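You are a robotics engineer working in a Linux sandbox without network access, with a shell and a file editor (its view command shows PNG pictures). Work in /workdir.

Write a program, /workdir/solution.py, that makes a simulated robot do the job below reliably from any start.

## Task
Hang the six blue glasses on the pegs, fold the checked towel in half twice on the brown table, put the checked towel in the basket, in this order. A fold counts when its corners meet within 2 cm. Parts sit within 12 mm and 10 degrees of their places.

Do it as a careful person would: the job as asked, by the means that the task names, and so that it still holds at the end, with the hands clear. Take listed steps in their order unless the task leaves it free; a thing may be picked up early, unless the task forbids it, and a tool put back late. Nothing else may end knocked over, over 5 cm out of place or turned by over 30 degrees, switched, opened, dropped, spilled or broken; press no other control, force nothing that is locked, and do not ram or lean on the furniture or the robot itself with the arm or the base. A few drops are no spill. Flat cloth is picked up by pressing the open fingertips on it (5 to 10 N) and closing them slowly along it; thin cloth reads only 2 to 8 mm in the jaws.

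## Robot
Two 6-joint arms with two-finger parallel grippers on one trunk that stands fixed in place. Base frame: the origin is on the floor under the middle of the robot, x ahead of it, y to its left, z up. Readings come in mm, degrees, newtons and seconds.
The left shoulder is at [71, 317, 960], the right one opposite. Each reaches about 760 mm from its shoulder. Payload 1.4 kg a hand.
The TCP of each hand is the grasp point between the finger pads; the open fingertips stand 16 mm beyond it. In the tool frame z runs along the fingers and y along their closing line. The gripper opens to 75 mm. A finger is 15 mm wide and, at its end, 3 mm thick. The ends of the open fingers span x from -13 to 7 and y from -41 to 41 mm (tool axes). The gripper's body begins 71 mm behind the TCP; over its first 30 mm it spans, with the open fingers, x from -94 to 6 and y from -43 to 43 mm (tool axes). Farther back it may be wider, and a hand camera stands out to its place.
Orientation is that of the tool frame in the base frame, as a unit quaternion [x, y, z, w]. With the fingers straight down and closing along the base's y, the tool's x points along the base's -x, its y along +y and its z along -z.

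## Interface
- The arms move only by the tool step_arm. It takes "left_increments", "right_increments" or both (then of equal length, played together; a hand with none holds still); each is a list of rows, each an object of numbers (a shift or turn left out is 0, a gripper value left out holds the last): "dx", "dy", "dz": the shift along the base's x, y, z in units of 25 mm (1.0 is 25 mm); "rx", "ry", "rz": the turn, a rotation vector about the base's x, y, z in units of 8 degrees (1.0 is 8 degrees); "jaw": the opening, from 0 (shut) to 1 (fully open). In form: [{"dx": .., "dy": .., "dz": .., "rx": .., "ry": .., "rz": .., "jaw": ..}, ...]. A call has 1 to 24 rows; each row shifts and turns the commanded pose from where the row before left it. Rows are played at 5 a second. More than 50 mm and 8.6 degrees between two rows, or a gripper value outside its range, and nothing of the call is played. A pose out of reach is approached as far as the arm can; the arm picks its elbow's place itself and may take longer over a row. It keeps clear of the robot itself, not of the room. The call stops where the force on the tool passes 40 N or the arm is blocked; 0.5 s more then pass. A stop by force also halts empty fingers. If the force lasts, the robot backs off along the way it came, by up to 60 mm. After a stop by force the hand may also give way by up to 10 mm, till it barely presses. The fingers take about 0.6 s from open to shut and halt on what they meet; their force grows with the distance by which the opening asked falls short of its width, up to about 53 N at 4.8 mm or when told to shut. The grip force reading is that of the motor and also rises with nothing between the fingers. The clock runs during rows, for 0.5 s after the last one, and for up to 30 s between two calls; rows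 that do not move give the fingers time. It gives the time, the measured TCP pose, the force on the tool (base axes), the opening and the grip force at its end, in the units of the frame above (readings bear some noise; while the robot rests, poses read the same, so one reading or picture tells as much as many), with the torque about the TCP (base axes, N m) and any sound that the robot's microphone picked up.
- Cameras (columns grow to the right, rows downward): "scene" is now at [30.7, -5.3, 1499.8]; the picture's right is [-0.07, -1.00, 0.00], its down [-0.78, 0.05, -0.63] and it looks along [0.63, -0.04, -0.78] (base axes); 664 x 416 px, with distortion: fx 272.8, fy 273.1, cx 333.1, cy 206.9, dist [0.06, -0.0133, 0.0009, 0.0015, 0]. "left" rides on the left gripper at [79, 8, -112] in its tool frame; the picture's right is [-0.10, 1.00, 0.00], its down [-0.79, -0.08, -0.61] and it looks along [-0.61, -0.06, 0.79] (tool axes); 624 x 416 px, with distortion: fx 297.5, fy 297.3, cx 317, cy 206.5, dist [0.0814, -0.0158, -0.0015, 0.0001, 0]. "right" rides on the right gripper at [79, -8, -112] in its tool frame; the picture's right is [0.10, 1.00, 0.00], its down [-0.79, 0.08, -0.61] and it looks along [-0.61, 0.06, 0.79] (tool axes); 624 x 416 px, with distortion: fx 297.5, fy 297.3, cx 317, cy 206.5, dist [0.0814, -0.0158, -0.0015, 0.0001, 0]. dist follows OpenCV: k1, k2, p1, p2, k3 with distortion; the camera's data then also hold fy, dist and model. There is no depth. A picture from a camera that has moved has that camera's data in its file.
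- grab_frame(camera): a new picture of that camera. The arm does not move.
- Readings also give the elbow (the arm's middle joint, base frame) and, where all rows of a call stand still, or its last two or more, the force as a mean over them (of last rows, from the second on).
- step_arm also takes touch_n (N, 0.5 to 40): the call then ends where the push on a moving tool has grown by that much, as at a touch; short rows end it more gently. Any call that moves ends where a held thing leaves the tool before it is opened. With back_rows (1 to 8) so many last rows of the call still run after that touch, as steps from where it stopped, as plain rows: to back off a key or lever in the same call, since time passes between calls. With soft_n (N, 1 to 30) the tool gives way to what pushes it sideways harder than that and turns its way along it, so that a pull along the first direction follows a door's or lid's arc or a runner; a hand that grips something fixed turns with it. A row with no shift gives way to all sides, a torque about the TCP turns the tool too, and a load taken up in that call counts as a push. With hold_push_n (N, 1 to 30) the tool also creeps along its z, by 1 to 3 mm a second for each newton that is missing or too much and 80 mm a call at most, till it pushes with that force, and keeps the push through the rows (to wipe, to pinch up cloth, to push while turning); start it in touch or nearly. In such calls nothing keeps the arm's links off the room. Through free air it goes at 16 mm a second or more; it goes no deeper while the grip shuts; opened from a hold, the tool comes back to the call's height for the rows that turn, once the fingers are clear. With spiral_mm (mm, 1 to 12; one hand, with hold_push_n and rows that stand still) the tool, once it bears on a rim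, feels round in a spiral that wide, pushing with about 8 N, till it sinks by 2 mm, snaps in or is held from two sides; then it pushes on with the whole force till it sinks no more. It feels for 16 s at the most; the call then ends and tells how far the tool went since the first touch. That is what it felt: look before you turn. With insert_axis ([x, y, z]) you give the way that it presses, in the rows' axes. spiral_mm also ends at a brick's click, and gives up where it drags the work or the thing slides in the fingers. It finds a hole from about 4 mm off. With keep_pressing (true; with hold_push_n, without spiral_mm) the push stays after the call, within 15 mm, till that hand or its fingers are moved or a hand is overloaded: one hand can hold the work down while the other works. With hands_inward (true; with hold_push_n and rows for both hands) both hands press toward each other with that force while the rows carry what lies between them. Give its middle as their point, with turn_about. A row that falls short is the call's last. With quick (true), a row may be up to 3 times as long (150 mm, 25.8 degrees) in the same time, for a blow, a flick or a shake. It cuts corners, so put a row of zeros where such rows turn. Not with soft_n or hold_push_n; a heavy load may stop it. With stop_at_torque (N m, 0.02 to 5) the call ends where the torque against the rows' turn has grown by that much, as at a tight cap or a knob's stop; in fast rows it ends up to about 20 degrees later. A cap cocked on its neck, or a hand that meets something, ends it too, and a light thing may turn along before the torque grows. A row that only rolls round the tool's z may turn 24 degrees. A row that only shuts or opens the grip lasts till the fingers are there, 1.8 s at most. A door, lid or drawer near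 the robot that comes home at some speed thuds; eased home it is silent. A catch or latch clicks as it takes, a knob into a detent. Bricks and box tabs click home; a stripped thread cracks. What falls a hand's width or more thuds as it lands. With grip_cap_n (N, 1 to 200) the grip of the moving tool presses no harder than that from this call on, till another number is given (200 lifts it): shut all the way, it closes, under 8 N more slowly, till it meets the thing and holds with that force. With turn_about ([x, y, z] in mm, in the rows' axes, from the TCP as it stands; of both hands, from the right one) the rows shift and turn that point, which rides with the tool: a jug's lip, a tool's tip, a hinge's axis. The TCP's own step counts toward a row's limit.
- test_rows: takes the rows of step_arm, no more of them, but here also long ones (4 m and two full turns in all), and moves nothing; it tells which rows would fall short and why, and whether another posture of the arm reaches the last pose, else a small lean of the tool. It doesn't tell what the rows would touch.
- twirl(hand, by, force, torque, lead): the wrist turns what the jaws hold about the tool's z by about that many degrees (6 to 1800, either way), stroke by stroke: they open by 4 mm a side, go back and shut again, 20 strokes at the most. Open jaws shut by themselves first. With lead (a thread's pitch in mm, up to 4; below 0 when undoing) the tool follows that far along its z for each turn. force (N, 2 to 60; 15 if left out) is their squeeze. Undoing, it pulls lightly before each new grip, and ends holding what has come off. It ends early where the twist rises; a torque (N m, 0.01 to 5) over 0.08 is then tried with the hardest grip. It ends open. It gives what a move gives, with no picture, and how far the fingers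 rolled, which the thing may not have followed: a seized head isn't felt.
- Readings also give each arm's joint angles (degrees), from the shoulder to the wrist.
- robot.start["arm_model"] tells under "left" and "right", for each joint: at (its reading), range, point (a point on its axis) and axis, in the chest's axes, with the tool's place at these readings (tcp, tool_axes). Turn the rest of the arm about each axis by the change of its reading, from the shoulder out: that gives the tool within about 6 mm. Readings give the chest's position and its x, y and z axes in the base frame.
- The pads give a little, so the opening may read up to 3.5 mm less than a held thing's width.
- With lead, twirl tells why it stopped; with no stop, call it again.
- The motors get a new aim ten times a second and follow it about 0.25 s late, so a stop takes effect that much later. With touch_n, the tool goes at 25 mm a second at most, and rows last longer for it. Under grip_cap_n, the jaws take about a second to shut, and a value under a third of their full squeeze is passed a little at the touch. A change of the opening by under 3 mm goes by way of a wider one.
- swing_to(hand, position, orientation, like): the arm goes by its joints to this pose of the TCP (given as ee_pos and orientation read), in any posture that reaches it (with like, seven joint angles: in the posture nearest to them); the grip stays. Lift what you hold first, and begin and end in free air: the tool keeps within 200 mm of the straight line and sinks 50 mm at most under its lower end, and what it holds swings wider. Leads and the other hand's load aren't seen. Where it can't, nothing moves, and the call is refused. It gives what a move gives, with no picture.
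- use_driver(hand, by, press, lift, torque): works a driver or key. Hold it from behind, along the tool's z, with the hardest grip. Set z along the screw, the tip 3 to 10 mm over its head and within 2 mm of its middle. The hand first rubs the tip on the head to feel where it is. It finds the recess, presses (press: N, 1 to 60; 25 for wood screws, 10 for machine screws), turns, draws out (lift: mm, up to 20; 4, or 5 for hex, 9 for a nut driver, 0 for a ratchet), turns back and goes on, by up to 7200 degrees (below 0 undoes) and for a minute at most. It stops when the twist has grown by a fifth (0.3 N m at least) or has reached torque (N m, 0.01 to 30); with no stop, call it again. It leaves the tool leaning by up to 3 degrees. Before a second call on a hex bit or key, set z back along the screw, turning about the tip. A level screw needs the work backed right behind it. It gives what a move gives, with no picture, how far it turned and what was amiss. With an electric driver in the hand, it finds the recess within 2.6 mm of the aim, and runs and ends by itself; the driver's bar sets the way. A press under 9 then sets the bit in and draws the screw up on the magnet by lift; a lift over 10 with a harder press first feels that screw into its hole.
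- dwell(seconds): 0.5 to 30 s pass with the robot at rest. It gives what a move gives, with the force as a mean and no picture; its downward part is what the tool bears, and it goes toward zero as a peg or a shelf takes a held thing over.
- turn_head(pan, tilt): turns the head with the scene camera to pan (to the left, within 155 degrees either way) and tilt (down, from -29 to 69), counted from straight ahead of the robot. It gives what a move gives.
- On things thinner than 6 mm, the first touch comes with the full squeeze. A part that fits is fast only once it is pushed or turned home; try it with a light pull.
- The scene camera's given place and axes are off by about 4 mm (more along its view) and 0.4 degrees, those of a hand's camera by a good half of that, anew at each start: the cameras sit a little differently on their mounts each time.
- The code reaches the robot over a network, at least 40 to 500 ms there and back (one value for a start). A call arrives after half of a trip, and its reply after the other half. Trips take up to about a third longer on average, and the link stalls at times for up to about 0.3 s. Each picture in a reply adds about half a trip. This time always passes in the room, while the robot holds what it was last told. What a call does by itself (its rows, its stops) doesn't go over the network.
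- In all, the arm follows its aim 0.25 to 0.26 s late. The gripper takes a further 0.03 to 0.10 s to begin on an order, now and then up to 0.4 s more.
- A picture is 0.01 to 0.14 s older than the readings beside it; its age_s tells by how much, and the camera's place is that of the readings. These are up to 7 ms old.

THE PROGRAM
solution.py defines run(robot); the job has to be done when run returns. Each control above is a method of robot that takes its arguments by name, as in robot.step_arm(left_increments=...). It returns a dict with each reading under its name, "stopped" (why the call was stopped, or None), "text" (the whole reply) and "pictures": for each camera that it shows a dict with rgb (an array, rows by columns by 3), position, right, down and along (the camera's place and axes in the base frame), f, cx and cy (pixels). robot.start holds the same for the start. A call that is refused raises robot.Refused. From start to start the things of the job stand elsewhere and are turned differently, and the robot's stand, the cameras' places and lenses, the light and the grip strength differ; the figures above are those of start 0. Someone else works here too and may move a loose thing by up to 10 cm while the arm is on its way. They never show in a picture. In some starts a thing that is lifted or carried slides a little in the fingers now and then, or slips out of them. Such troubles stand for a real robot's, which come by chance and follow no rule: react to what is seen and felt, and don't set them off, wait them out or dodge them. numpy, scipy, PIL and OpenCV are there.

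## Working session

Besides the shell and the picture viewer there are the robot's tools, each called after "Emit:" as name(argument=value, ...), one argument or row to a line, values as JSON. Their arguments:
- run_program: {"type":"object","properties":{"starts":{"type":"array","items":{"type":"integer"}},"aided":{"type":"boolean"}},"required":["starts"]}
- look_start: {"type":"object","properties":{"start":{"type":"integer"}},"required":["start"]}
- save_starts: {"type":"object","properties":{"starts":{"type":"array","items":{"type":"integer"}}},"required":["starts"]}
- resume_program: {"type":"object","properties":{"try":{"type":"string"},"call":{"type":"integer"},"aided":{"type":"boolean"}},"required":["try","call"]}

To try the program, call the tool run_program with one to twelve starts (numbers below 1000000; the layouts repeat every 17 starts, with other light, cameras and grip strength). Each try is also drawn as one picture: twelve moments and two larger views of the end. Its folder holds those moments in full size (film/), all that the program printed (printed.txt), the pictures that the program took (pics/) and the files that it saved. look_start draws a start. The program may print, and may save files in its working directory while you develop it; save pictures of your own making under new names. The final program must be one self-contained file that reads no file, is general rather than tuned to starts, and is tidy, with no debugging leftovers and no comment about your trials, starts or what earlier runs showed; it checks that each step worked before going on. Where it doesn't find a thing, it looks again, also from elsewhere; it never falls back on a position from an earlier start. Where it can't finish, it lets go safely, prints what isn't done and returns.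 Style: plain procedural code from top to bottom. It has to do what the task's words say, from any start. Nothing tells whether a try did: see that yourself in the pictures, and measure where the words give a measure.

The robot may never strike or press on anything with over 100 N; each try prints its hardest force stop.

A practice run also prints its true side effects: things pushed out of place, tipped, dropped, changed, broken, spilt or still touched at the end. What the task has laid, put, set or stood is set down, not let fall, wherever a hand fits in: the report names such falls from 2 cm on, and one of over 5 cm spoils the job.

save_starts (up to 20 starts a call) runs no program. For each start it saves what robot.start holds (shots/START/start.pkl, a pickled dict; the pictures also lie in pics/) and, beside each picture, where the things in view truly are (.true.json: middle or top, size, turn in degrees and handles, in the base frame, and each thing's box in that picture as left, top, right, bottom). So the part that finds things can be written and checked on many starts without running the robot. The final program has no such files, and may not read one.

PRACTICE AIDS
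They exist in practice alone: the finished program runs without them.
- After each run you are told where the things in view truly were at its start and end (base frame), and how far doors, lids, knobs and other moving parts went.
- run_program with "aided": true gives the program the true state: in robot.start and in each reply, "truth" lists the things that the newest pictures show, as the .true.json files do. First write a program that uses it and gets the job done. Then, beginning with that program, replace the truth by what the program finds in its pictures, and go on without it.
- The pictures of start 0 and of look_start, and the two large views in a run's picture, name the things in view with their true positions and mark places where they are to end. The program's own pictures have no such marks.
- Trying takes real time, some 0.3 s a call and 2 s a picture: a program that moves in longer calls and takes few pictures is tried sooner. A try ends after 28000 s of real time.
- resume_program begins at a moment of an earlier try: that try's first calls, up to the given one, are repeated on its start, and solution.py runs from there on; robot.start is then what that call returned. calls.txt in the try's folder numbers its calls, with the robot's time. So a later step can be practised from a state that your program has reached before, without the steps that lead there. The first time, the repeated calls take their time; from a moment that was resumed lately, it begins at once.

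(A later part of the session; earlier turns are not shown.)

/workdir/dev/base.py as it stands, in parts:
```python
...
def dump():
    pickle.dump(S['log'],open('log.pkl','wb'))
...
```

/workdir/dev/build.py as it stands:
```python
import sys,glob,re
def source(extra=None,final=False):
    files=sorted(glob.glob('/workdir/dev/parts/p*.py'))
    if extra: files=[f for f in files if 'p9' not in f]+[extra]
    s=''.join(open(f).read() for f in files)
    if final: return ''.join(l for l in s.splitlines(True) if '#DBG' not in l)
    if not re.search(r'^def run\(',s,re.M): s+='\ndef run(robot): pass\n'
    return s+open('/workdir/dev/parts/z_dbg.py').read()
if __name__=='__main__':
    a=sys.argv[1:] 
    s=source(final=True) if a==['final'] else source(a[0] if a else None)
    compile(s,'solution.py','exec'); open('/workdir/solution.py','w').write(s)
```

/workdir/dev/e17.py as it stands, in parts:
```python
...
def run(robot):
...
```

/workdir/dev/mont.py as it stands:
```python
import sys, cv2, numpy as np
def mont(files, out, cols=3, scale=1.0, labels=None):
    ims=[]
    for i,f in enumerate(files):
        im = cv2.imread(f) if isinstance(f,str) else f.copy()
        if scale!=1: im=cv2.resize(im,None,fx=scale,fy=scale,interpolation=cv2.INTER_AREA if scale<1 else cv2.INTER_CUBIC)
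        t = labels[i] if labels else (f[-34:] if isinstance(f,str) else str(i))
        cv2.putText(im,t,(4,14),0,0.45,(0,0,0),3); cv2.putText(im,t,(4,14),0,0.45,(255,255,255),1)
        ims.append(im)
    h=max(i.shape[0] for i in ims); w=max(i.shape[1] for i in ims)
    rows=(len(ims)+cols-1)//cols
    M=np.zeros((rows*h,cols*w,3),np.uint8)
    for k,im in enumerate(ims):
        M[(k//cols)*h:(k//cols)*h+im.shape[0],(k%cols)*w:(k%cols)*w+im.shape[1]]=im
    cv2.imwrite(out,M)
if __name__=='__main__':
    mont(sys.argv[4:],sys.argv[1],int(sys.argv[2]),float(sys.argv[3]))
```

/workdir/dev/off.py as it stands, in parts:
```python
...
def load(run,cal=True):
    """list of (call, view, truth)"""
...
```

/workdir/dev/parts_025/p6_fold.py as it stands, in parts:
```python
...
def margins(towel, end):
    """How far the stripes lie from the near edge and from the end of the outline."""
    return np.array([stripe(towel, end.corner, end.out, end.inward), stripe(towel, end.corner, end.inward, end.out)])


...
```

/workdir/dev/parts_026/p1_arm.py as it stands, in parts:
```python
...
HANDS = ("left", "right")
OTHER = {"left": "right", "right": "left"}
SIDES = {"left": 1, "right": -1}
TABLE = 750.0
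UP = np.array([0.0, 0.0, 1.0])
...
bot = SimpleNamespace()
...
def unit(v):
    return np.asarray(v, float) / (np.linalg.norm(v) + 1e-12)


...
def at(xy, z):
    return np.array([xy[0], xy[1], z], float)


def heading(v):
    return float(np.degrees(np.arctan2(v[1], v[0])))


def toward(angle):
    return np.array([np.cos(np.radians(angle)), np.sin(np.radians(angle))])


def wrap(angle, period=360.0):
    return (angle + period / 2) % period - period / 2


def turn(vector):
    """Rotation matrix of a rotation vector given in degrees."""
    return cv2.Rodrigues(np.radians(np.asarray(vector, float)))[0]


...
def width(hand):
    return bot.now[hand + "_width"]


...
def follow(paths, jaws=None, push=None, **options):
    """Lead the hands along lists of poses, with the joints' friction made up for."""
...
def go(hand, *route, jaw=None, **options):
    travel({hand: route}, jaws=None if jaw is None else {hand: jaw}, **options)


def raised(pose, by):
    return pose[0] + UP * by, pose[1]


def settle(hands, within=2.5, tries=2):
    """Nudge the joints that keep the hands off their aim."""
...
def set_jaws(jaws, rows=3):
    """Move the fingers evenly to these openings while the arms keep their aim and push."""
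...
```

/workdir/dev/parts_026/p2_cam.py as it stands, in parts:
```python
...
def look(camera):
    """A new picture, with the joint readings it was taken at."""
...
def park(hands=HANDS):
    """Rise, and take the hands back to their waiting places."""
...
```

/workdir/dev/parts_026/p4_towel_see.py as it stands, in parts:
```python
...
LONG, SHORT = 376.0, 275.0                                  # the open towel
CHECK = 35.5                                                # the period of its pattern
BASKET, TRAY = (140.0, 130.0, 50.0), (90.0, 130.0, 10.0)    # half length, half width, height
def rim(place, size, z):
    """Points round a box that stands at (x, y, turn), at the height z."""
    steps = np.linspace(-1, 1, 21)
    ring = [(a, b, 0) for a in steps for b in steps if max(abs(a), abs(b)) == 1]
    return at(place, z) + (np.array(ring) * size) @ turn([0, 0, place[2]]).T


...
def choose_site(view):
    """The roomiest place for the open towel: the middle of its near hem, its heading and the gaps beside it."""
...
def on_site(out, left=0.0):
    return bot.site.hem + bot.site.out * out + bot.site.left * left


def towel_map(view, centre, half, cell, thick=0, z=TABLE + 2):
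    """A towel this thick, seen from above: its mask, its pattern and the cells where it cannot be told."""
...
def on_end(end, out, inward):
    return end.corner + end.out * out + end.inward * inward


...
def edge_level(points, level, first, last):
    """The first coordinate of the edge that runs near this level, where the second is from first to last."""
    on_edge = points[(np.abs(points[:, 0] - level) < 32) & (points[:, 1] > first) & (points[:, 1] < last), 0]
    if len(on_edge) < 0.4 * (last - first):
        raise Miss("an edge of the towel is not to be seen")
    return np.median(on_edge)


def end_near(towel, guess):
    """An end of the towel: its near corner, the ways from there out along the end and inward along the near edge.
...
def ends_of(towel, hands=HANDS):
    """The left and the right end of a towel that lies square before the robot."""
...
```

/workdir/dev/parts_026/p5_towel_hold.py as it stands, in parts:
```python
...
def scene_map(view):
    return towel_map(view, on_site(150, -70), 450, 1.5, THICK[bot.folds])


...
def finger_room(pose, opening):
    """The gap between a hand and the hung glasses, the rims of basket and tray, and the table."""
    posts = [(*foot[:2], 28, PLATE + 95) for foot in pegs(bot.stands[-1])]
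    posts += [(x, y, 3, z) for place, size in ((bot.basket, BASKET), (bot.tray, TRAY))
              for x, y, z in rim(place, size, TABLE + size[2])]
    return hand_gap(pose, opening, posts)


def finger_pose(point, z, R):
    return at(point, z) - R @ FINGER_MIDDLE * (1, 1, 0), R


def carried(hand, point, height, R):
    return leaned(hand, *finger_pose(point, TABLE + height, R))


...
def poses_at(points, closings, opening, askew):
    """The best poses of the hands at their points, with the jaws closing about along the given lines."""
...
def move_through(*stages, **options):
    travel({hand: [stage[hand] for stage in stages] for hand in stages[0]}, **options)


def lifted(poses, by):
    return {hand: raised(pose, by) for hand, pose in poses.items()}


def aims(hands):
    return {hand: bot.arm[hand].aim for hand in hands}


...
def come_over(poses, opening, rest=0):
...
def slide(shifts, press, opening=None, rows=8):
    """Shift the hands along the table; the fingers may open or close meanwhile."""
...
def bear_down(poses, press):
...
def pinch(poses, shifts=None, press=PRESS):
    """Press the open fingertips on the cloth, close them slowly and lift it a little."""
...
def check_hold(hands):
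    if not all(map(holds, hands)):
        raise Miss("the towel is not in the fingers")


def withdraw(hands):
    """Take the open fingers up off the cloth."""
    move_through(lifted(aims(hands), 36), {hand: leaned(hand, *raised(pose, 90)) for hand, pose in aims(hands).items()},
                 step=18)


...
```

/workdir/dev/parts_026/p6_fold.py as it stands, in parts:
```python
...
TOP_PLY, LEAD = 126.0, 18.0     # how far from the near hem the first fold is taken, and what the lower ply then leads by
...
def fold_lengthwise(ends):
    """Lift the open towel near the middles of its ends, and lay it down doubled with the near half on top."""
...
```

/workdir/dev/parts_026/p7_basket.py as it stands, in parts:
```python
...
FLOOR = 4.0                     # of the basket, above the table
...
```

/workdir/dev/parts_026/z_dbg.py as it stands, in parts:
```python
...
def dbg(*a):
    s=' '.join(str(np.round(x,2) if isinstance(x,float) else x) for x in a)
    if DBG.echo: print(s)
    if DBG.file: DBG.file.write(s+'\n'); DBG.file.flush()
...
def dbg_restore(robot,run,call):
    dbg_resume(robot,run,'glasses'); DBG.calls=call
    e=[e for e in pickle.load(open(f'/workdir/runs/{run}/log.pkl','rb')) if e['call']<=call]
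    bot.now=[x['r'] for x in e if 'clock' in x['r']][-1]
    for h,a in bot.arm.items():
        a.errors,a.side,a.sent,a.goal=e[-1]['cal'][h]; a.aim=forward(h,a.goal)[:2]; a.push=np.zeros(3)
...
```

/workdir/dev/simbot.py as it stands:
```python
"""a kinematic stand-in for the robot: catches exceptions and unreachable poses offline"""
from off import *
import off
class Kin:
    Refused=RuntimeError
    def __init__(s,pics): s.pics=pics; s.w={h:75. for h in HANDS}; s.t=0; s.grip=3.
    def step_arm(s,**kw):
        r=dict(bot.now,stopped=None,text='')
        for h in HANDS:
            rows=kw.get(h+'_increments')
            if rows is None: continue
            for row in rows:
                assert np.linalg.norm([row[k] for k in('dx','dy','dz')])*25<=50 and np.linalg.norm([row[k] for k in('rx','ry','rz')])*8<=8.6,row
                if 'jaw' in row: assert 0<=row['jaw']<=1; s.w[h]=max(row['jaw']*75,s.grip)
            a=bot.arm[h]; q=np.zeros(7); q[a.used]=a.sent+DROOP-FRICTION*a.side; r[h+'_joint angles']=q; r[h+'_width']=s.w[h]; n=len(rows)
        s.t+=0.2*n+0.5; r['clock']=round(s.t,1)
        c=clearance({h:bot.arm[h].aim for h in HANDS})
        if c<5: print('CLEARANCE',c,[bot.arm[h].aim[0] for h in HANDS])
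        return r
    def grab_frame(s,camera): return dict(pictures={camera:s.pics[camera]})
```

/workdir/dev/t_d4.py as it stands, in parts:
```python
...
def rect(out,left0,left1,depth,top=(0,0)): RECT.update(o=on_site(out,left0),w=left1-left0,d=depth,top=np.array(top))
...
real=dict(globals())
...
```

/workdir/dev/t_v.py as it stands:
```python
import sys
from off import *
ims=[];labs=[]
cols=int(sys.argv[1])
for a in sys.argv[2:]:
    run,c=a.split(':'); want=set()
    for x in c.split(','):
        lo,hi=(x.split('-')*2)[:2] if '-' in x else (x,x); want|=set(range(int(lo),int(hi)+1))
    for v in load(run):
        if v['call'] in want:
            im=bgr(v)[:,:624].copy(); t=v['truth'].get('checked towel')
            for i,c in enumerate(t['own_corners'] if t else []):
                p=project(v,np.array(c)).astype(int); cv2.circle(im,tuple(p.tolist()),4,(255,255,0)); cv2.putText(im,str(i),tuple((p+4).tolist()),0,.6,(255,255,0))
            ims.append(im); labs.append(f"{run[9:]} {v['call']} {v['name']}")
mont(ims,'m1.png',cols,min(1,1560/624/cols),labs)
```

View /workdir/dev/m1.png

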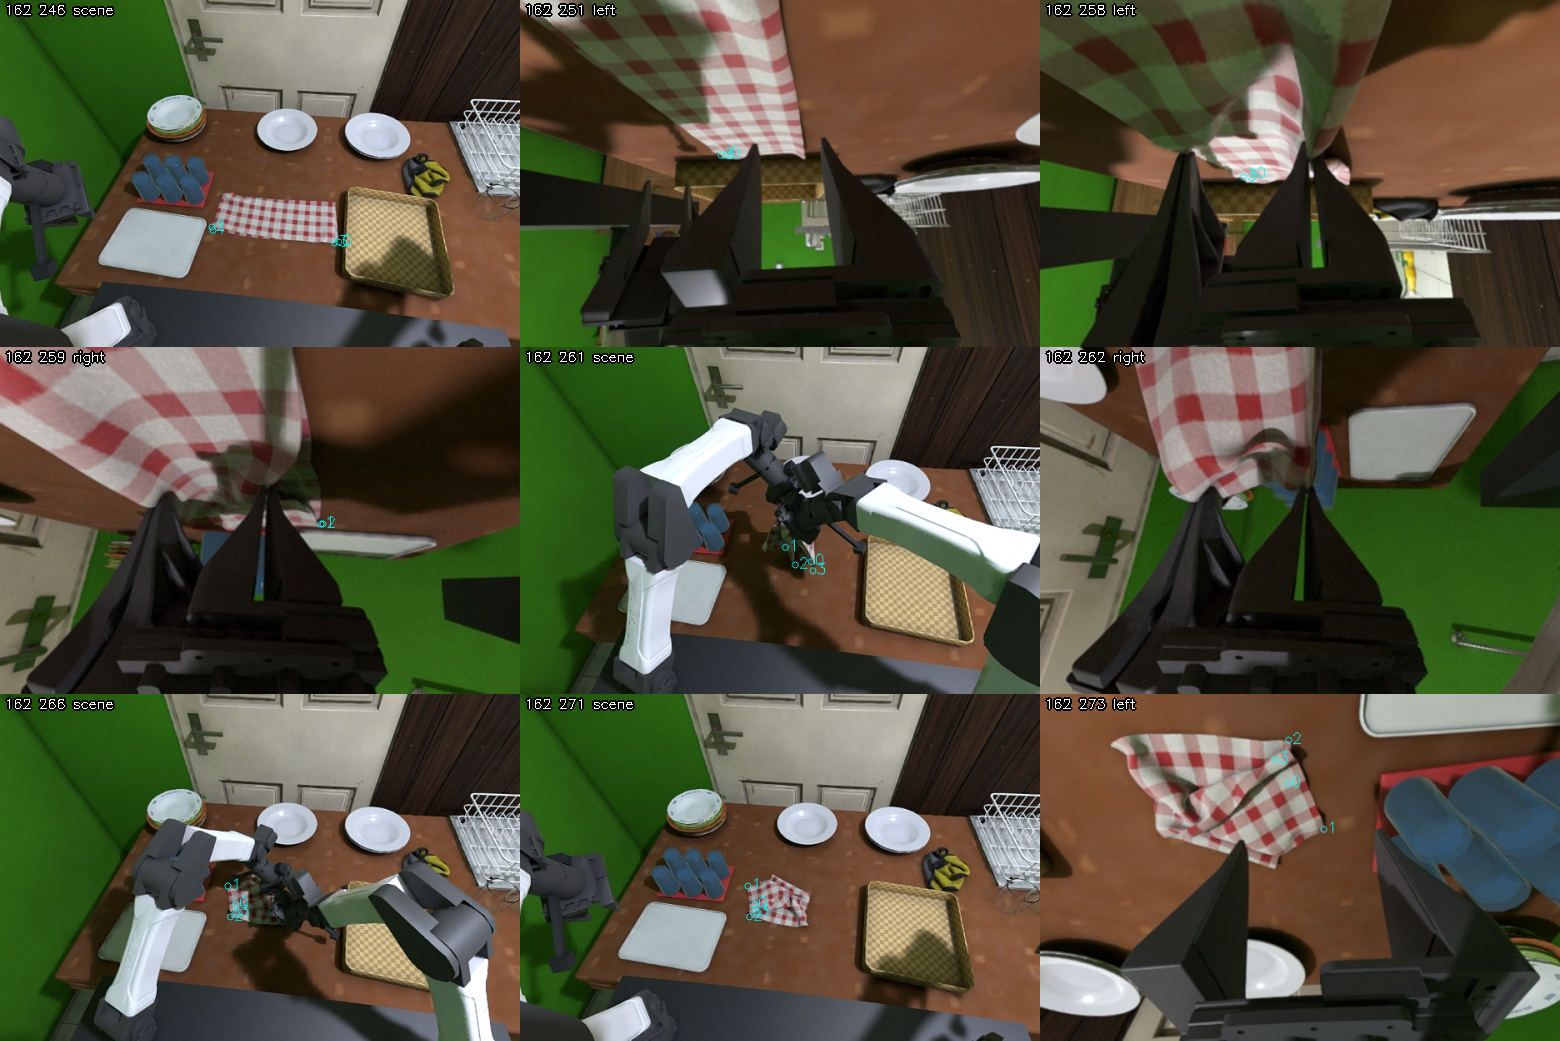

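```bash
cd /workdir/runs; for d in 01[5-9]_* 02[0-57]_*; do [ -f $d/log.txt ] && echo "$d $(stat -c %y $d/log.txt | cut -c12-19) first: $(grep -m1 -oE '^\s+\[[0-9]+\]' $d/log.txt) $(tail -1 $d/log.txt) $(head -1 $d/calls.txt | cut -c1-60) $(wc -l < $d/calls.txt)"; done | awk '{k=substr($1,1,3)} k!=p{print} {p=k}'; ls -la --time-style=full-iso 027_start162 | head -20
```

```text
015_start136 19:29:05 first:    [1] END real 18.82 1 3.3 s step_arm 45
016_start123 19:59:36 first:    [162] END real 145.85 1 2.8 s step_arm 185
017_start135 20:11:34 first:    [121] END real 37.57 1 2.9 s step_arm 130
018_start123 20:23:51 first:    [162] END real 1.82 1 2.8 s step_arm 162
019_start123 20:27:00 first:    [162] END real 116.38 1 2.8 s step_arm 191
020_start123 20:33:02 first:    [162] END real 227.06 1 2.8 s step_arm 207
021_start123 20:37:27 first:    [162] END real 110.53 1 2.8 s step_arm 177
022_start123 20:46:31 first:    [162] END real 454.85 1 2.8 s step_arm 229
023_start123 20:56:10 first:    [162] END real 353.05 1 2.8 s step_arm 199
024_start123 21:20:42 first:    [162] END real 307.66 1 2.8 s step_arm 212
025_start137 22:37:23 first:    [1] END real 4037.66 1 1.8 s step_arm 678
027_start162 02:39:28 first:    [228] END real 497.47 1 2.1 s step_arm 300
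total 11020
drwxr-xr-x   4 agent agent    4096 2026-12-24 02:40:05.206852132 +0000 .
drwxr-xr-x 136 agent agent    4096 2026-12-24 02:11:20.322779379 +0000 ..
-rw-r--r--   1 agent agent    6279 1970-01-01 00:00:00.000000000 +0000 calls.txt
drwxr-xr-x   2 agent agent    4096 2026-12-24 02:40:05.178852131 +0000 film
-rw-r--r--   1 agent agent 1667117 1970-01-01 00:00:00.000000000 +0000 film.png
-rw-r--r--   1 agent agent 9439769 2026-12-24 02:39:28.678850591 +0000 log.pkl
-rw-r--r--   1 agent agent   16981 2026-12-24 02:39:28.666850591 +0000 log.txt
-rw-r--r--   1 agent agent   11244 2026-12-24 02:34:07.519147147 +0000 mark_glasses.pkl
drwxr-xr-x   2 agent agent    4096 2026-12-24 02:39:28.634057436 +0000 pics
-rw-r--r--   1 agent agent       0 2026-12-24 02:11:20.868195903 +0000 printed.txt
-rw-r--r--   1 agent agent  105148 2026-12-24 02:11:20.331499759 +0000 solution.py
-rw-r--r--   1 agent agent     401 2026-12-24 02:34:07.518771797 +0000 state.pkl
```

```bash
cd /workdir/dev; cat > t_g3.py <<'E'
from off import *
V=load('027_start162'); bot.folds=0; bot.edge=191.
k=pickle.load(open('/workdir/runs/026_start162/mark_glasses.pkl','rb'))[1]; bot.stands=k['stands']; bot.tray=k['tray']
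v={x['call']:x for x in V}; choose_site(v[229]); e=ends_of(scene_map(v[229]))
e={h:end_near(towel_map(v[c],e[h].corner,220,1.0,0),e[h]) for h,c in zip(HANDS,(231,232))}
pickle.dump((e,bot.site,bot.tray,bot.basket),open('flat162.pkl','wb')); print({h:(x.corner,x.margins) for h,x in e.items()})
E
python3 t_g3.py | tail -1
cat > e18lib.py <<'E'
import os, shutil
def quick_strip(robot, top_ply):
    global TOP_PLY
    dbg_restore(robot,'026_start162',227); bot.folds=bot.set_back=0; bot.dice=np.random.default_rng(0); bot.edge=191.; TOP_PLY=top_ply
    ends,bot.site,bot.tray,bot.basket=pickle.load(open('/workdir/dev/flat162.pkl','rb'))
    fold_lengthwise(ends)
    rough={h:SimpleNamespace(corner=on_site(42,SIDES[h]*188),out=bot.site.out,inward=-SIDES[h]*bot.site.left) for h in HANDS}
    ends=look_at_ends(rough)
    for h,e in ends.items(): dbg('strip',h,'stripes',wrap(e.margins-bot.margins[h],CHECK),'breadth',edge_level(e.line,140,40,110))
    dbg_sub('strip',ends['right'])
    return ends

def scoop2(hand, end, inset, opening, roll, press=9., outside=9.):
    point = on_end(end, inset, opening / 2 - outside)
    R = poses_at({hand: point}, {hand: end.inward}, opening, 30)[hand][1]
    inward = unit(R[:2, 1]) * np.sign(R[:2, 1] @ end.inward)
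    pose = finger_pose(point, TABLE, turn(np.cross(at(inward, 0), UP) * roll) @ R)
    come_over({hand: pose}, opening)
    pinch({hand: pose}, {hand: inward * (opening / 2 + 6)}, press)
    dbg_sub("scooped", end); look(hand)
    return R, opening - outside

def iron(hand, end, inset, R, press=6., start=62):
    pose = finger_pose(on_end(end, inset, start), TABLE + 8, R)
    go(hand, raised(pose, 45), jaw=0, step=25)
    go(hand, raised(pose, 14), pose, step=8)
    follow({hand: [pose] * 3}, push={hand: -UP * press})
    slide({hand: -end.inward * 36}, press, 72, rows=9)
    move_through(lifted(aims([hand]), 40), step=14)
    dbg_sub(f"ironed {inset}", end)

def fold_p(ends, inset=45, opening=60., roll=3, height=14, short=8, bow=0, sweep=55, top=125, lanes=(25, 105)):
    park(["right"])
    source, target = ends["left"], ends["right"]
    R, flap = scoop2("left", source, inset, opening, roll)
    start = on_end(source, inset, flap)
    gap = np.linalg.norm(rim(bot.basket, BASKET, 0)[:, :2] - on_end(target, inset, 0), axis=1).min()
    pull = np.clip(max(95 - gap, -130 - target.corner[1]), 15, 130)
    while pull > 15 and finger_room(carried("left", start - source.inward * pull, 50, R), 0) < 12:
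        pull -= 10
    start = start - source.inward * pull
    go("left", carried("left", start, 45, R), step=12, rest=1)
    check_hold(["left"])
    target.corner = target.corner + target.inward * (pull + 5)
    target = look_at_ends({"right": target})["right"]
    park(["right"])
    R = turn([0, 0, heading(target.out) - heading(source.out)]) @ R
    goal = on_end(target, inset, flap + short)
    dbg_sub("pulled", target)
    go("left", *[carried("left", start + (goal - start) * share + target.out * bow * b, h, R)
                 for share, h, b in ((0.22, 0.6 * top, 0), (0.5, top, 0.5), (0.85, 0.62 * top, 1))], carried("left", goal, height + 14, R), step=15, rest=2)
    settle(["left"], within=3, tries=1)
    go("left", carried("left", goal, height, R), step=6, rest=1)
    dbg_sub("down", target); look("left")
    set_jaws({"left": 16}, rows=3)
    slide({"left": -target.inward * 15}, 0, 46, rows=4)
    dbg_sub("opened", target)
    slide({"left": -target.inward * sweep}, 0)
    dbg_sub("swept", target)
    move_through(lifted(aims(["left"]), 45), step=18)
    dbg_sub("FOLD2", target); look("left")
    for lane in lanes: iron("left", target, lane, R)
    bot.folds = 2
    park(["left"])
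    return look_at_ends({"right": target})["right"]

def basket_open(end, inset=45, opening=60., roll=5, height=80):
    R, flap = scoop2("right", end, inset, opening, roll)
    start, tail = on_end(end, inset, flap), LONG / 2 - flap
    way, out = toward(bot.basket[2] - 90), toward(bot.basket[2])
    R = turn([0, 0, heading(out) - heading(end.out)]) @ R
    wall = bot.basket[:2] - way * 126
    wall = wall + out * np.clip((start - wall) @ out, -55, 10)
    goal = wall + way * (tail + 36)
    frame = SimpleNamespace(corner=goal + way * flap - out * inset, out=out, inward=-way)
    go("right", carried("right", start - end.inward * 30, height, R), *[carried("right", wall + way * along, h, R) for along, h in ((0, height), (90, height - 8), (tail + 45, 50))], step=14, rest=1)
    dbg_sub("over", frame); look("right")
    pose = carried("right", goal, FLOOR + 8, R)
    go("right", raised(pose, 12), pose, step=8)
    follow({"right": [pose] * 2}, push={"right": -UP * 4})
    slide({"right": way * 24}, 4, 52, rows=7)
    dbg_sub("opened", frame)
    move_through(lifted(aims(["right"]), 30), lifted(aims(["right"]), 100), step=18)
    dbg_sub("BASKET", frame); look("right")
    park(); look("scene")
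E
cat > mk.sh <<'E'
(cat e18lib.py; echo; echo "def run(robot):"; echo "$1" | sed 's/^/    /') > e18.py; python3 build.py e18.py
E
cat > lg.sh <<'E'
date; cd /workdir/runs; for d in $(ls -dt 0*/ | head -${1:-1} | tac); do echo $d; grep -vE "^\s+\[[0-9]+\] t=|^(tray|basket|site)" $d/log.txt | sed 's/array//g; s/np.float64//g; s/\(look [a-z]*\).*/\1/' | cut -c1-170; done
E
bash mk.sh "basket_open(fold_p(quick_strip(robot,131.)))"
cat > t_g2.py <<'E'
import sys
sys.argv=['x','none','99']
exec(open('t_d4.py').read().split('seen=set()')[0]); exec(open('e18.py').read())
V=load('026_start162'); sc=[v for v in V if v['call']==240][0]; look=lambda c:dict(sc,name='scene'); towel_map=fake_map
_,bot.site,_,_=pickle.load(open('flat162.pkl','rb')); rect(42,-188,188,140)
def look_at_ends(ends):
    if len(ends)==1: l=(ends['right'].corner-bot.site.hem)@bot.site.left; rect(42,l,l+200,136)
    return real['look_at_ends'](ends)
dbg_sub=lambda *a:0
run(Kin({})); print(bot.robot.t)
E
python3 t_g2.py 2>&1 | tail -12 | cut -c1-200
```

```text
{'left': (array([328. , 247.7]), array([59.7, 72.9])), 'right': (array([ 316.9, -117.6]), array([59.8, 41.3]))}
PINCH {'left': 3.0, 'right': 3.0}
ENDS {'left': np.float64(0.9), 'right': np.float64(0.8)} {'left': [[8, 43]], 'right': []}
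strip left stripes [ 10.3 -17.4] breadth 138.0
strip right stripes [10.2 -5.8] breadth 138.0
PINCH {'left': 3.0}
ENDS {'right': np.float64(0.8)} {'right': [[23, 18]]}
SHORT left [450.  -18.7 798. ] 6.41
ENDS {'right': np.float64(0.8)} {'right': [[23, 18]]}
PINCH {'right': 3.0}
114.19999999999995
```

Emit:
resume_program(
  try="026_start162",
  call=227,
  aided=true,
)

```text
start 162: the program ran to its end; ended at 453 s after 25 calls; force stops 0; side effects: red towel is still touched; picture: runs/028_start162/film.png
truly, at the start (base frame, mm): 
truly, at the end (base frame, mm): blue glass middle [461.0, 482.0, 805.0], turned -108.0 degrees; blue glass middle [462.0, 407.0, 805.0], turned -95.0 degrees; blue glass middle [464.0, 335.0, 805.0], turned -60.0 degrees; blue glass middle [534.0, 478.0, 805.0], turned -113.0 degrees; blue glass middle [536.0, 410.0, 805.0], turned -80.0 degrees; blue glass middle [537.0, 337.0, 805.0], turned -12.0 degrees; checked towel middle [411.0, 125.0, 762.0], its own corners [[347.0, -69.0, 751.0], [356.0, 289.0, 806.0], [379.0, 293.0, 794.0], [326.0, -35.0, 752.0]], 48% lying open; brown table top [546.0, -193.0, 750.0], turned -90.0 degrees; towel basket top [380.0, -275.0, 754.0], turned -95.0 degrees; draining tray middle [308.0, 407.0, 755.0], turned -94.0 degrees; glass stand middle [500.0, 410.0, 787.0], turned -90.0 degrees; basket middle [380.0, -275.0, 775.0], turned -95.0 degrees; ribbed plate middle [779.0, 488.0, 800.0], turned -50.0 degrees; ribbed plate middle [780.0, 488.0, 806.0], turned -115.0 degrees; flowered plate middle [781.0, 487.0, 813.0], turned -78.0 degrees; plastic plate middle [780.0, 489.0, 794.0], turned -90.0 degrees
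CRASH Miss('an edge of the towel is not to be seen')
```

```bash
bash /workdir/dev/lg.sh; cd /workdir/dev; python3 t_v.py 3 028_start162:240-330 > /dev/null
```

```text
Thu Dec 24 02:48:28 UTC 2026
028_start162/
PINCH {'left': 2.0, 'right': 2.0}
   [240] look left
   [241] look right
ENDS {'left': (11.5), 'right': (7.7)} {'left': [[-6, 17], [16, 2]], 'right': [[7, -5], [-2, 12]]}
strip left stripes [17.1  0.6] breadth 144.09
strip right stripes [-2.  17.3] breadth 134.79
SUB strip [[-2, 12, 5], [7, -5, 1], [-17, 371, 9], [6, 382, 1]] spread 387 top 765.0
PINCH {'left': 7.5}
SUB scooped [[13, 367, 6], [25, 384, 1], [7, 36, 28], [20, 47, 22]] spread 351 top 793.0
   [249] look left
   [252] look right
CRASH Traceback (most recent call last):
  File "solution.py", line 2105, in run
    try: _run(Proxy(robot))
         ~~~~^^^^^^^^^^^^^^
  File "solution.py", line 2051, in run
    basket_open(fold_p(quick_strip(robot,131.)))
                ~~~~~~^^^^^^^^^^^^^^^^^^^^^^^^^
  File "solution.py", line 2008, in fold_p
    target = look_at_ends({"right": target})["right"]
             ~~~~~~~~~~~~^^^^^^^^^^^^^^^^^^^
  File "solution.py", line 1772, in look_at_ends
    ends = {hand: end_near(towel_map(look(hand), end.corner, 220, 1.0, THICK[bot.folds]), end) for hand, end in ends.items()}
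                  ~~~~~~~~^^^^^^^^^^^^^^^^^^^^^^^^^^^^^^^^^^^^^^^^^^^^^^^^^^^^^^^^^^^^^^^^^^^^
  File "solution.py", line 1198, in end_near
    corner = corner + np.([edge_level(points[:, ::way], 0, first, last) for way in (1, -1)]) @ ways
                                ~~~~~~~~~~^^^^^^^^^^^^^^^^^^^^^^^^^^^^^^^^^^
  File "solution.py", line 1185, in edge_level
    raise Miss("an edge of the towel is not to be seen")
<run_path>.Miss: an edge of the towel is not to be seen

END real 155.36
```

View /workdir/dev/m1.png

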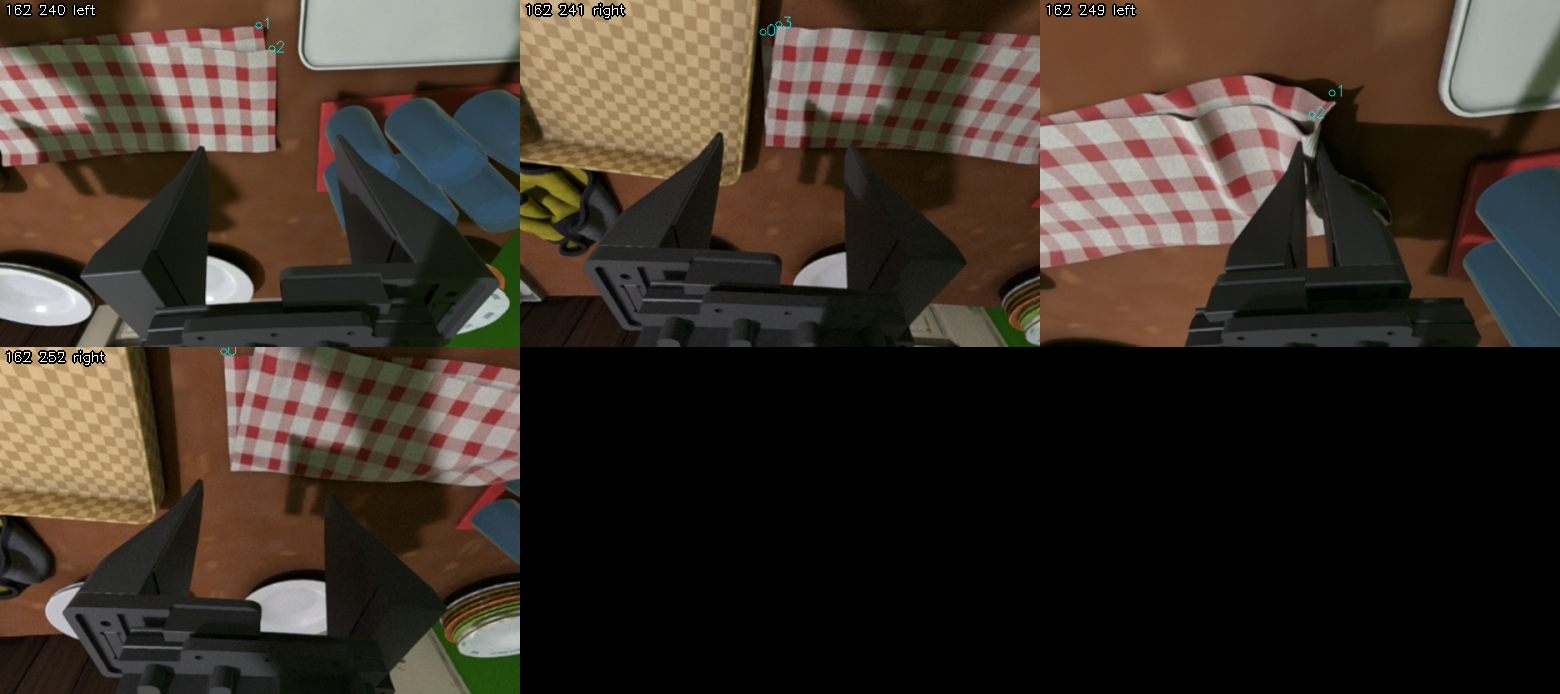

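```bash
cd /workdir/dev; cat >> e18lib.py <<'E'

def wide_pinch(hand, point, closing, frame, opening=75., press=9., rows=16):
    poses = poses_at({hand: point}, {hand: closing}, opening, 30)
    dbg('wide', hand, point, 'tilt', np.degrees(np.arccos(min(1, -poses[hand][1][2, 2]))))
    come_over(poses, opening)
    bear_down(poses, press)
    slide({hand: np.zeros(2)}, press, opening=0, rows=rows)
    dbg_sub('closed', frame)
    follow({hand: [raised(bot.arm[hand].aim, by) for by in (0, 0, 3, 8, 16, 24, 24)]})
    dbg('PINCH', width(hand)); dbg_sub('pinched', frame); look(hand)
    return poses[hand][1]

def fold_c(ends, inset=68, hand='left', **how):
    park([OTHER[hand]])
    out = unit(sum(e.out for e in ends.values())); left = np.array([-out[1], out[0]])
    hem = sum(e.corner for e in ends.values()) / 2
    frame = SimpleNamespace(corner=hem, out=out, inward=left)
    dbg_sub('before', frame)
    point = hem + out * inset
    R = wide_pinch(hand, point, left, frame, **how)
    def pose(aside, height): return carried(hand, point + left * aside, height, R)
    go(hand, pose(0, 90), step=16, rest=1)
    dbg_sub('half', frame); look('scene')
    go(hand, pose(0, 185), pose(125, 175), step=16, rest=3)
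    dbg_sub('hangs', frame); look('scene')
    go(hand, pose(15, 92), pose(-80, 34), pose(-100, 14), step=14, rest=2)
    dbg_sub('down', frame)
    set_jaws({hand: 40}, rows=4)
    withdraw([hand])
    dbg_sub('FOLD2', frame); look(hand)
    bot.folds = 2
    park(); look('scene')
    return SimpleNamespace(corner=hem - left * 125, out=out, inward=left)

def basket_c(end, inward=50, inset=68, height=75, **how):
    start = on_end(end, inset, inward)
    R = wide_pinch('right', start, end.inward, end, **how)
    way, out = toward(bot.basket[2] - 90), toward(bot.basket[2])
    wall = bot.basket[:2] - way * 126
    go("right", carried("right", start - end.inward * 10, height, R), *[carried("right", wall + way * along, h, R) for along, h in ((0, height + 10), (90, height), (190, 50), (185, 20))], step=14, rest=1)
    dbg_sub('down', end)
    set_jaws({'right': 50}, rows=4); withdraw(['right'])
    dbg_sub('BASKET', end); look('right'); park(); look('scene')
E
bash mk.sh "basket_c(fold_c(quick_strip(robot,131.)))"; python3 t_g2.py 2>&1 | tail -8 | cut -c1-200
```

```text
ENDS {'left': np.float64(0.9), 'right': np.float64(0.8)} {'left': [[8, 43]], 'right': []}
strip left stripes [ 10.3 -17.4] breadth 138.0
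strip right stripes [10.2 -5.8] breadth 138.0
wide left [419.   61.5] tilt 0.0
PINCH 3.0
wide right [419.  -13.5] tilt 0.0
PINCH 3.0
90.6
```

Emit:
resume_program(
  try="026_start162",
  call=227,
  aided=true,
)

```text
start 162: the program ran to its end; ended at 498 s after 47 calls; force stops 0; side effects: none; picture: runs/029_start162/film.png
truly, at the start (base frame, mm): 
truly, at the end (base frame, mm): blue glass middle [461.0, 482.0, 805.0], turned -108.0 degrees; blue glass middle [462.0, 407.0, 805.0], turned -95.0 degrees; blue glass middle [464.0, 335.0, 805.0], turned -60.0 degrees; blue glass middle [534.0, 478.0, 805.0], turned -113.0 degrees; blue glass middle [536.0, 410.0, 805.0], turned -80.0 degrees; blue glass middle [537.0, 337.0, 805.0], turned -12.0 degrees; checked towel middle [386.0, -290.0, 763.0], its own corners [[417.0, -154.0, 755.0], [428.0, -179.0, 761.0], [301.0, -249.0, 755.0], [331.0, -209.0, 755.0]], 30% lying open; brown table top [546.0, -193.0, 750.0], turned -90.0 degrees; towel basket top [380.0, -275.0, 754.0], turned -95.0 degrees; draining tray middle [308.0, 407.0, 755.0], turned -94.0 degrees; basket middle [380.0, -275.0, 775.0], turned -95.0 degrees; glass stand middle [500.0, 410.0, 787.0], turned -90.0 degrees; tumbler middle [510.0, -575.0, 796.0], turned -90.0 degrees; tumbler middle [522.0, -668.0, 796.0], turned -90.0 degrees
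```

```bash
bash /workdir/dev/lg.sh; cd /workdir/dev; python3 t_v.py 3 029_start162:242-330 > /dev/null
```

```text
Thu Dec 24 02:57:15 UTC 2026
029_start162/
PINCH {'left': 2.0, 'right': 2.0}
   [240] look left
   [241] look right
ENDS {'left': (11.3), 'right': (7.1)} {'left': [[-6, 16], [17, 1]], 'right': [[6, -3], [-2, 11]]}
strip left stripes [17.2  0.9] breadth 144.24
strip right stripes [-1.6 17.1] breadth 134.56
SUB strip [[-2, 11, 5], [6, -3, 1], [-13, 371, 8], [10, 382, 1]] spread 386 top 766.0
SUB before [[4, -182, 5], [12, -196, 1], [-12, 178, 8], [11, 190, 1]] spread 386 top 766.0
wide left [420.  57.] tilt 0.0
SUB closed [[-6, -146, 5], [15, -194, 1], [-10, 177, 9], [1, 156, 7]] spread 371 top 782.0
PINCH 2.3
SUB pinched [[-6, -146, 5], [15, -194, 1], [-10, 177, 9], [-3, 149, 8]] spread 371 top 797.0
   [250] look left
SUB half [[3, -116, 4], [32, -180, 1], [-3, 169, 10], [-10, 101, 2]] spread 351 top 861.0
   [252] look scene
SUB hangs [[17, 107, 10], [68, 26, 1], [71, 89, 6], [-10, 138, 29]] spread 136 top 946.0
   [254] look scene
SUB down [[9, 66, 1], [68, 24, 1], [101, 115, 4], [-13, 46, 1]] spread 133 top 796.0
SUB FOLD2 [[9, 66, 1], [68, 24, 1], [101, 116, 2], [-14, 47, 1]] spread 134 top 796.0
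   [258] look left
   [260] look scene
wide right [417.7 -18. ] tilt 0.0
SUB closed [[10, 189, 1], [68, 149, 1], [94, 232, 25], [-12, 154, 1]] spread 131 top 792.0
PINCH 4.1
SUB pinched [[13, 187, 1], [68, 149, 1], [94, 217, 27], [-14, 145, 1]] spread 130 top 805.0
   [267] look right
SUB down [[-13, -144, 5], [71, -86, 5], [82, -112, 11], [-41, -185, 5]] spread 150 top 810.0
SUB BASKET [[-13, -144, 5], [71, -86, 5], [83, -111, 11], [-42, -184, 5]] spread 150 top 797.0
   [272] look right
   [274] look scene
END real 335.08
```

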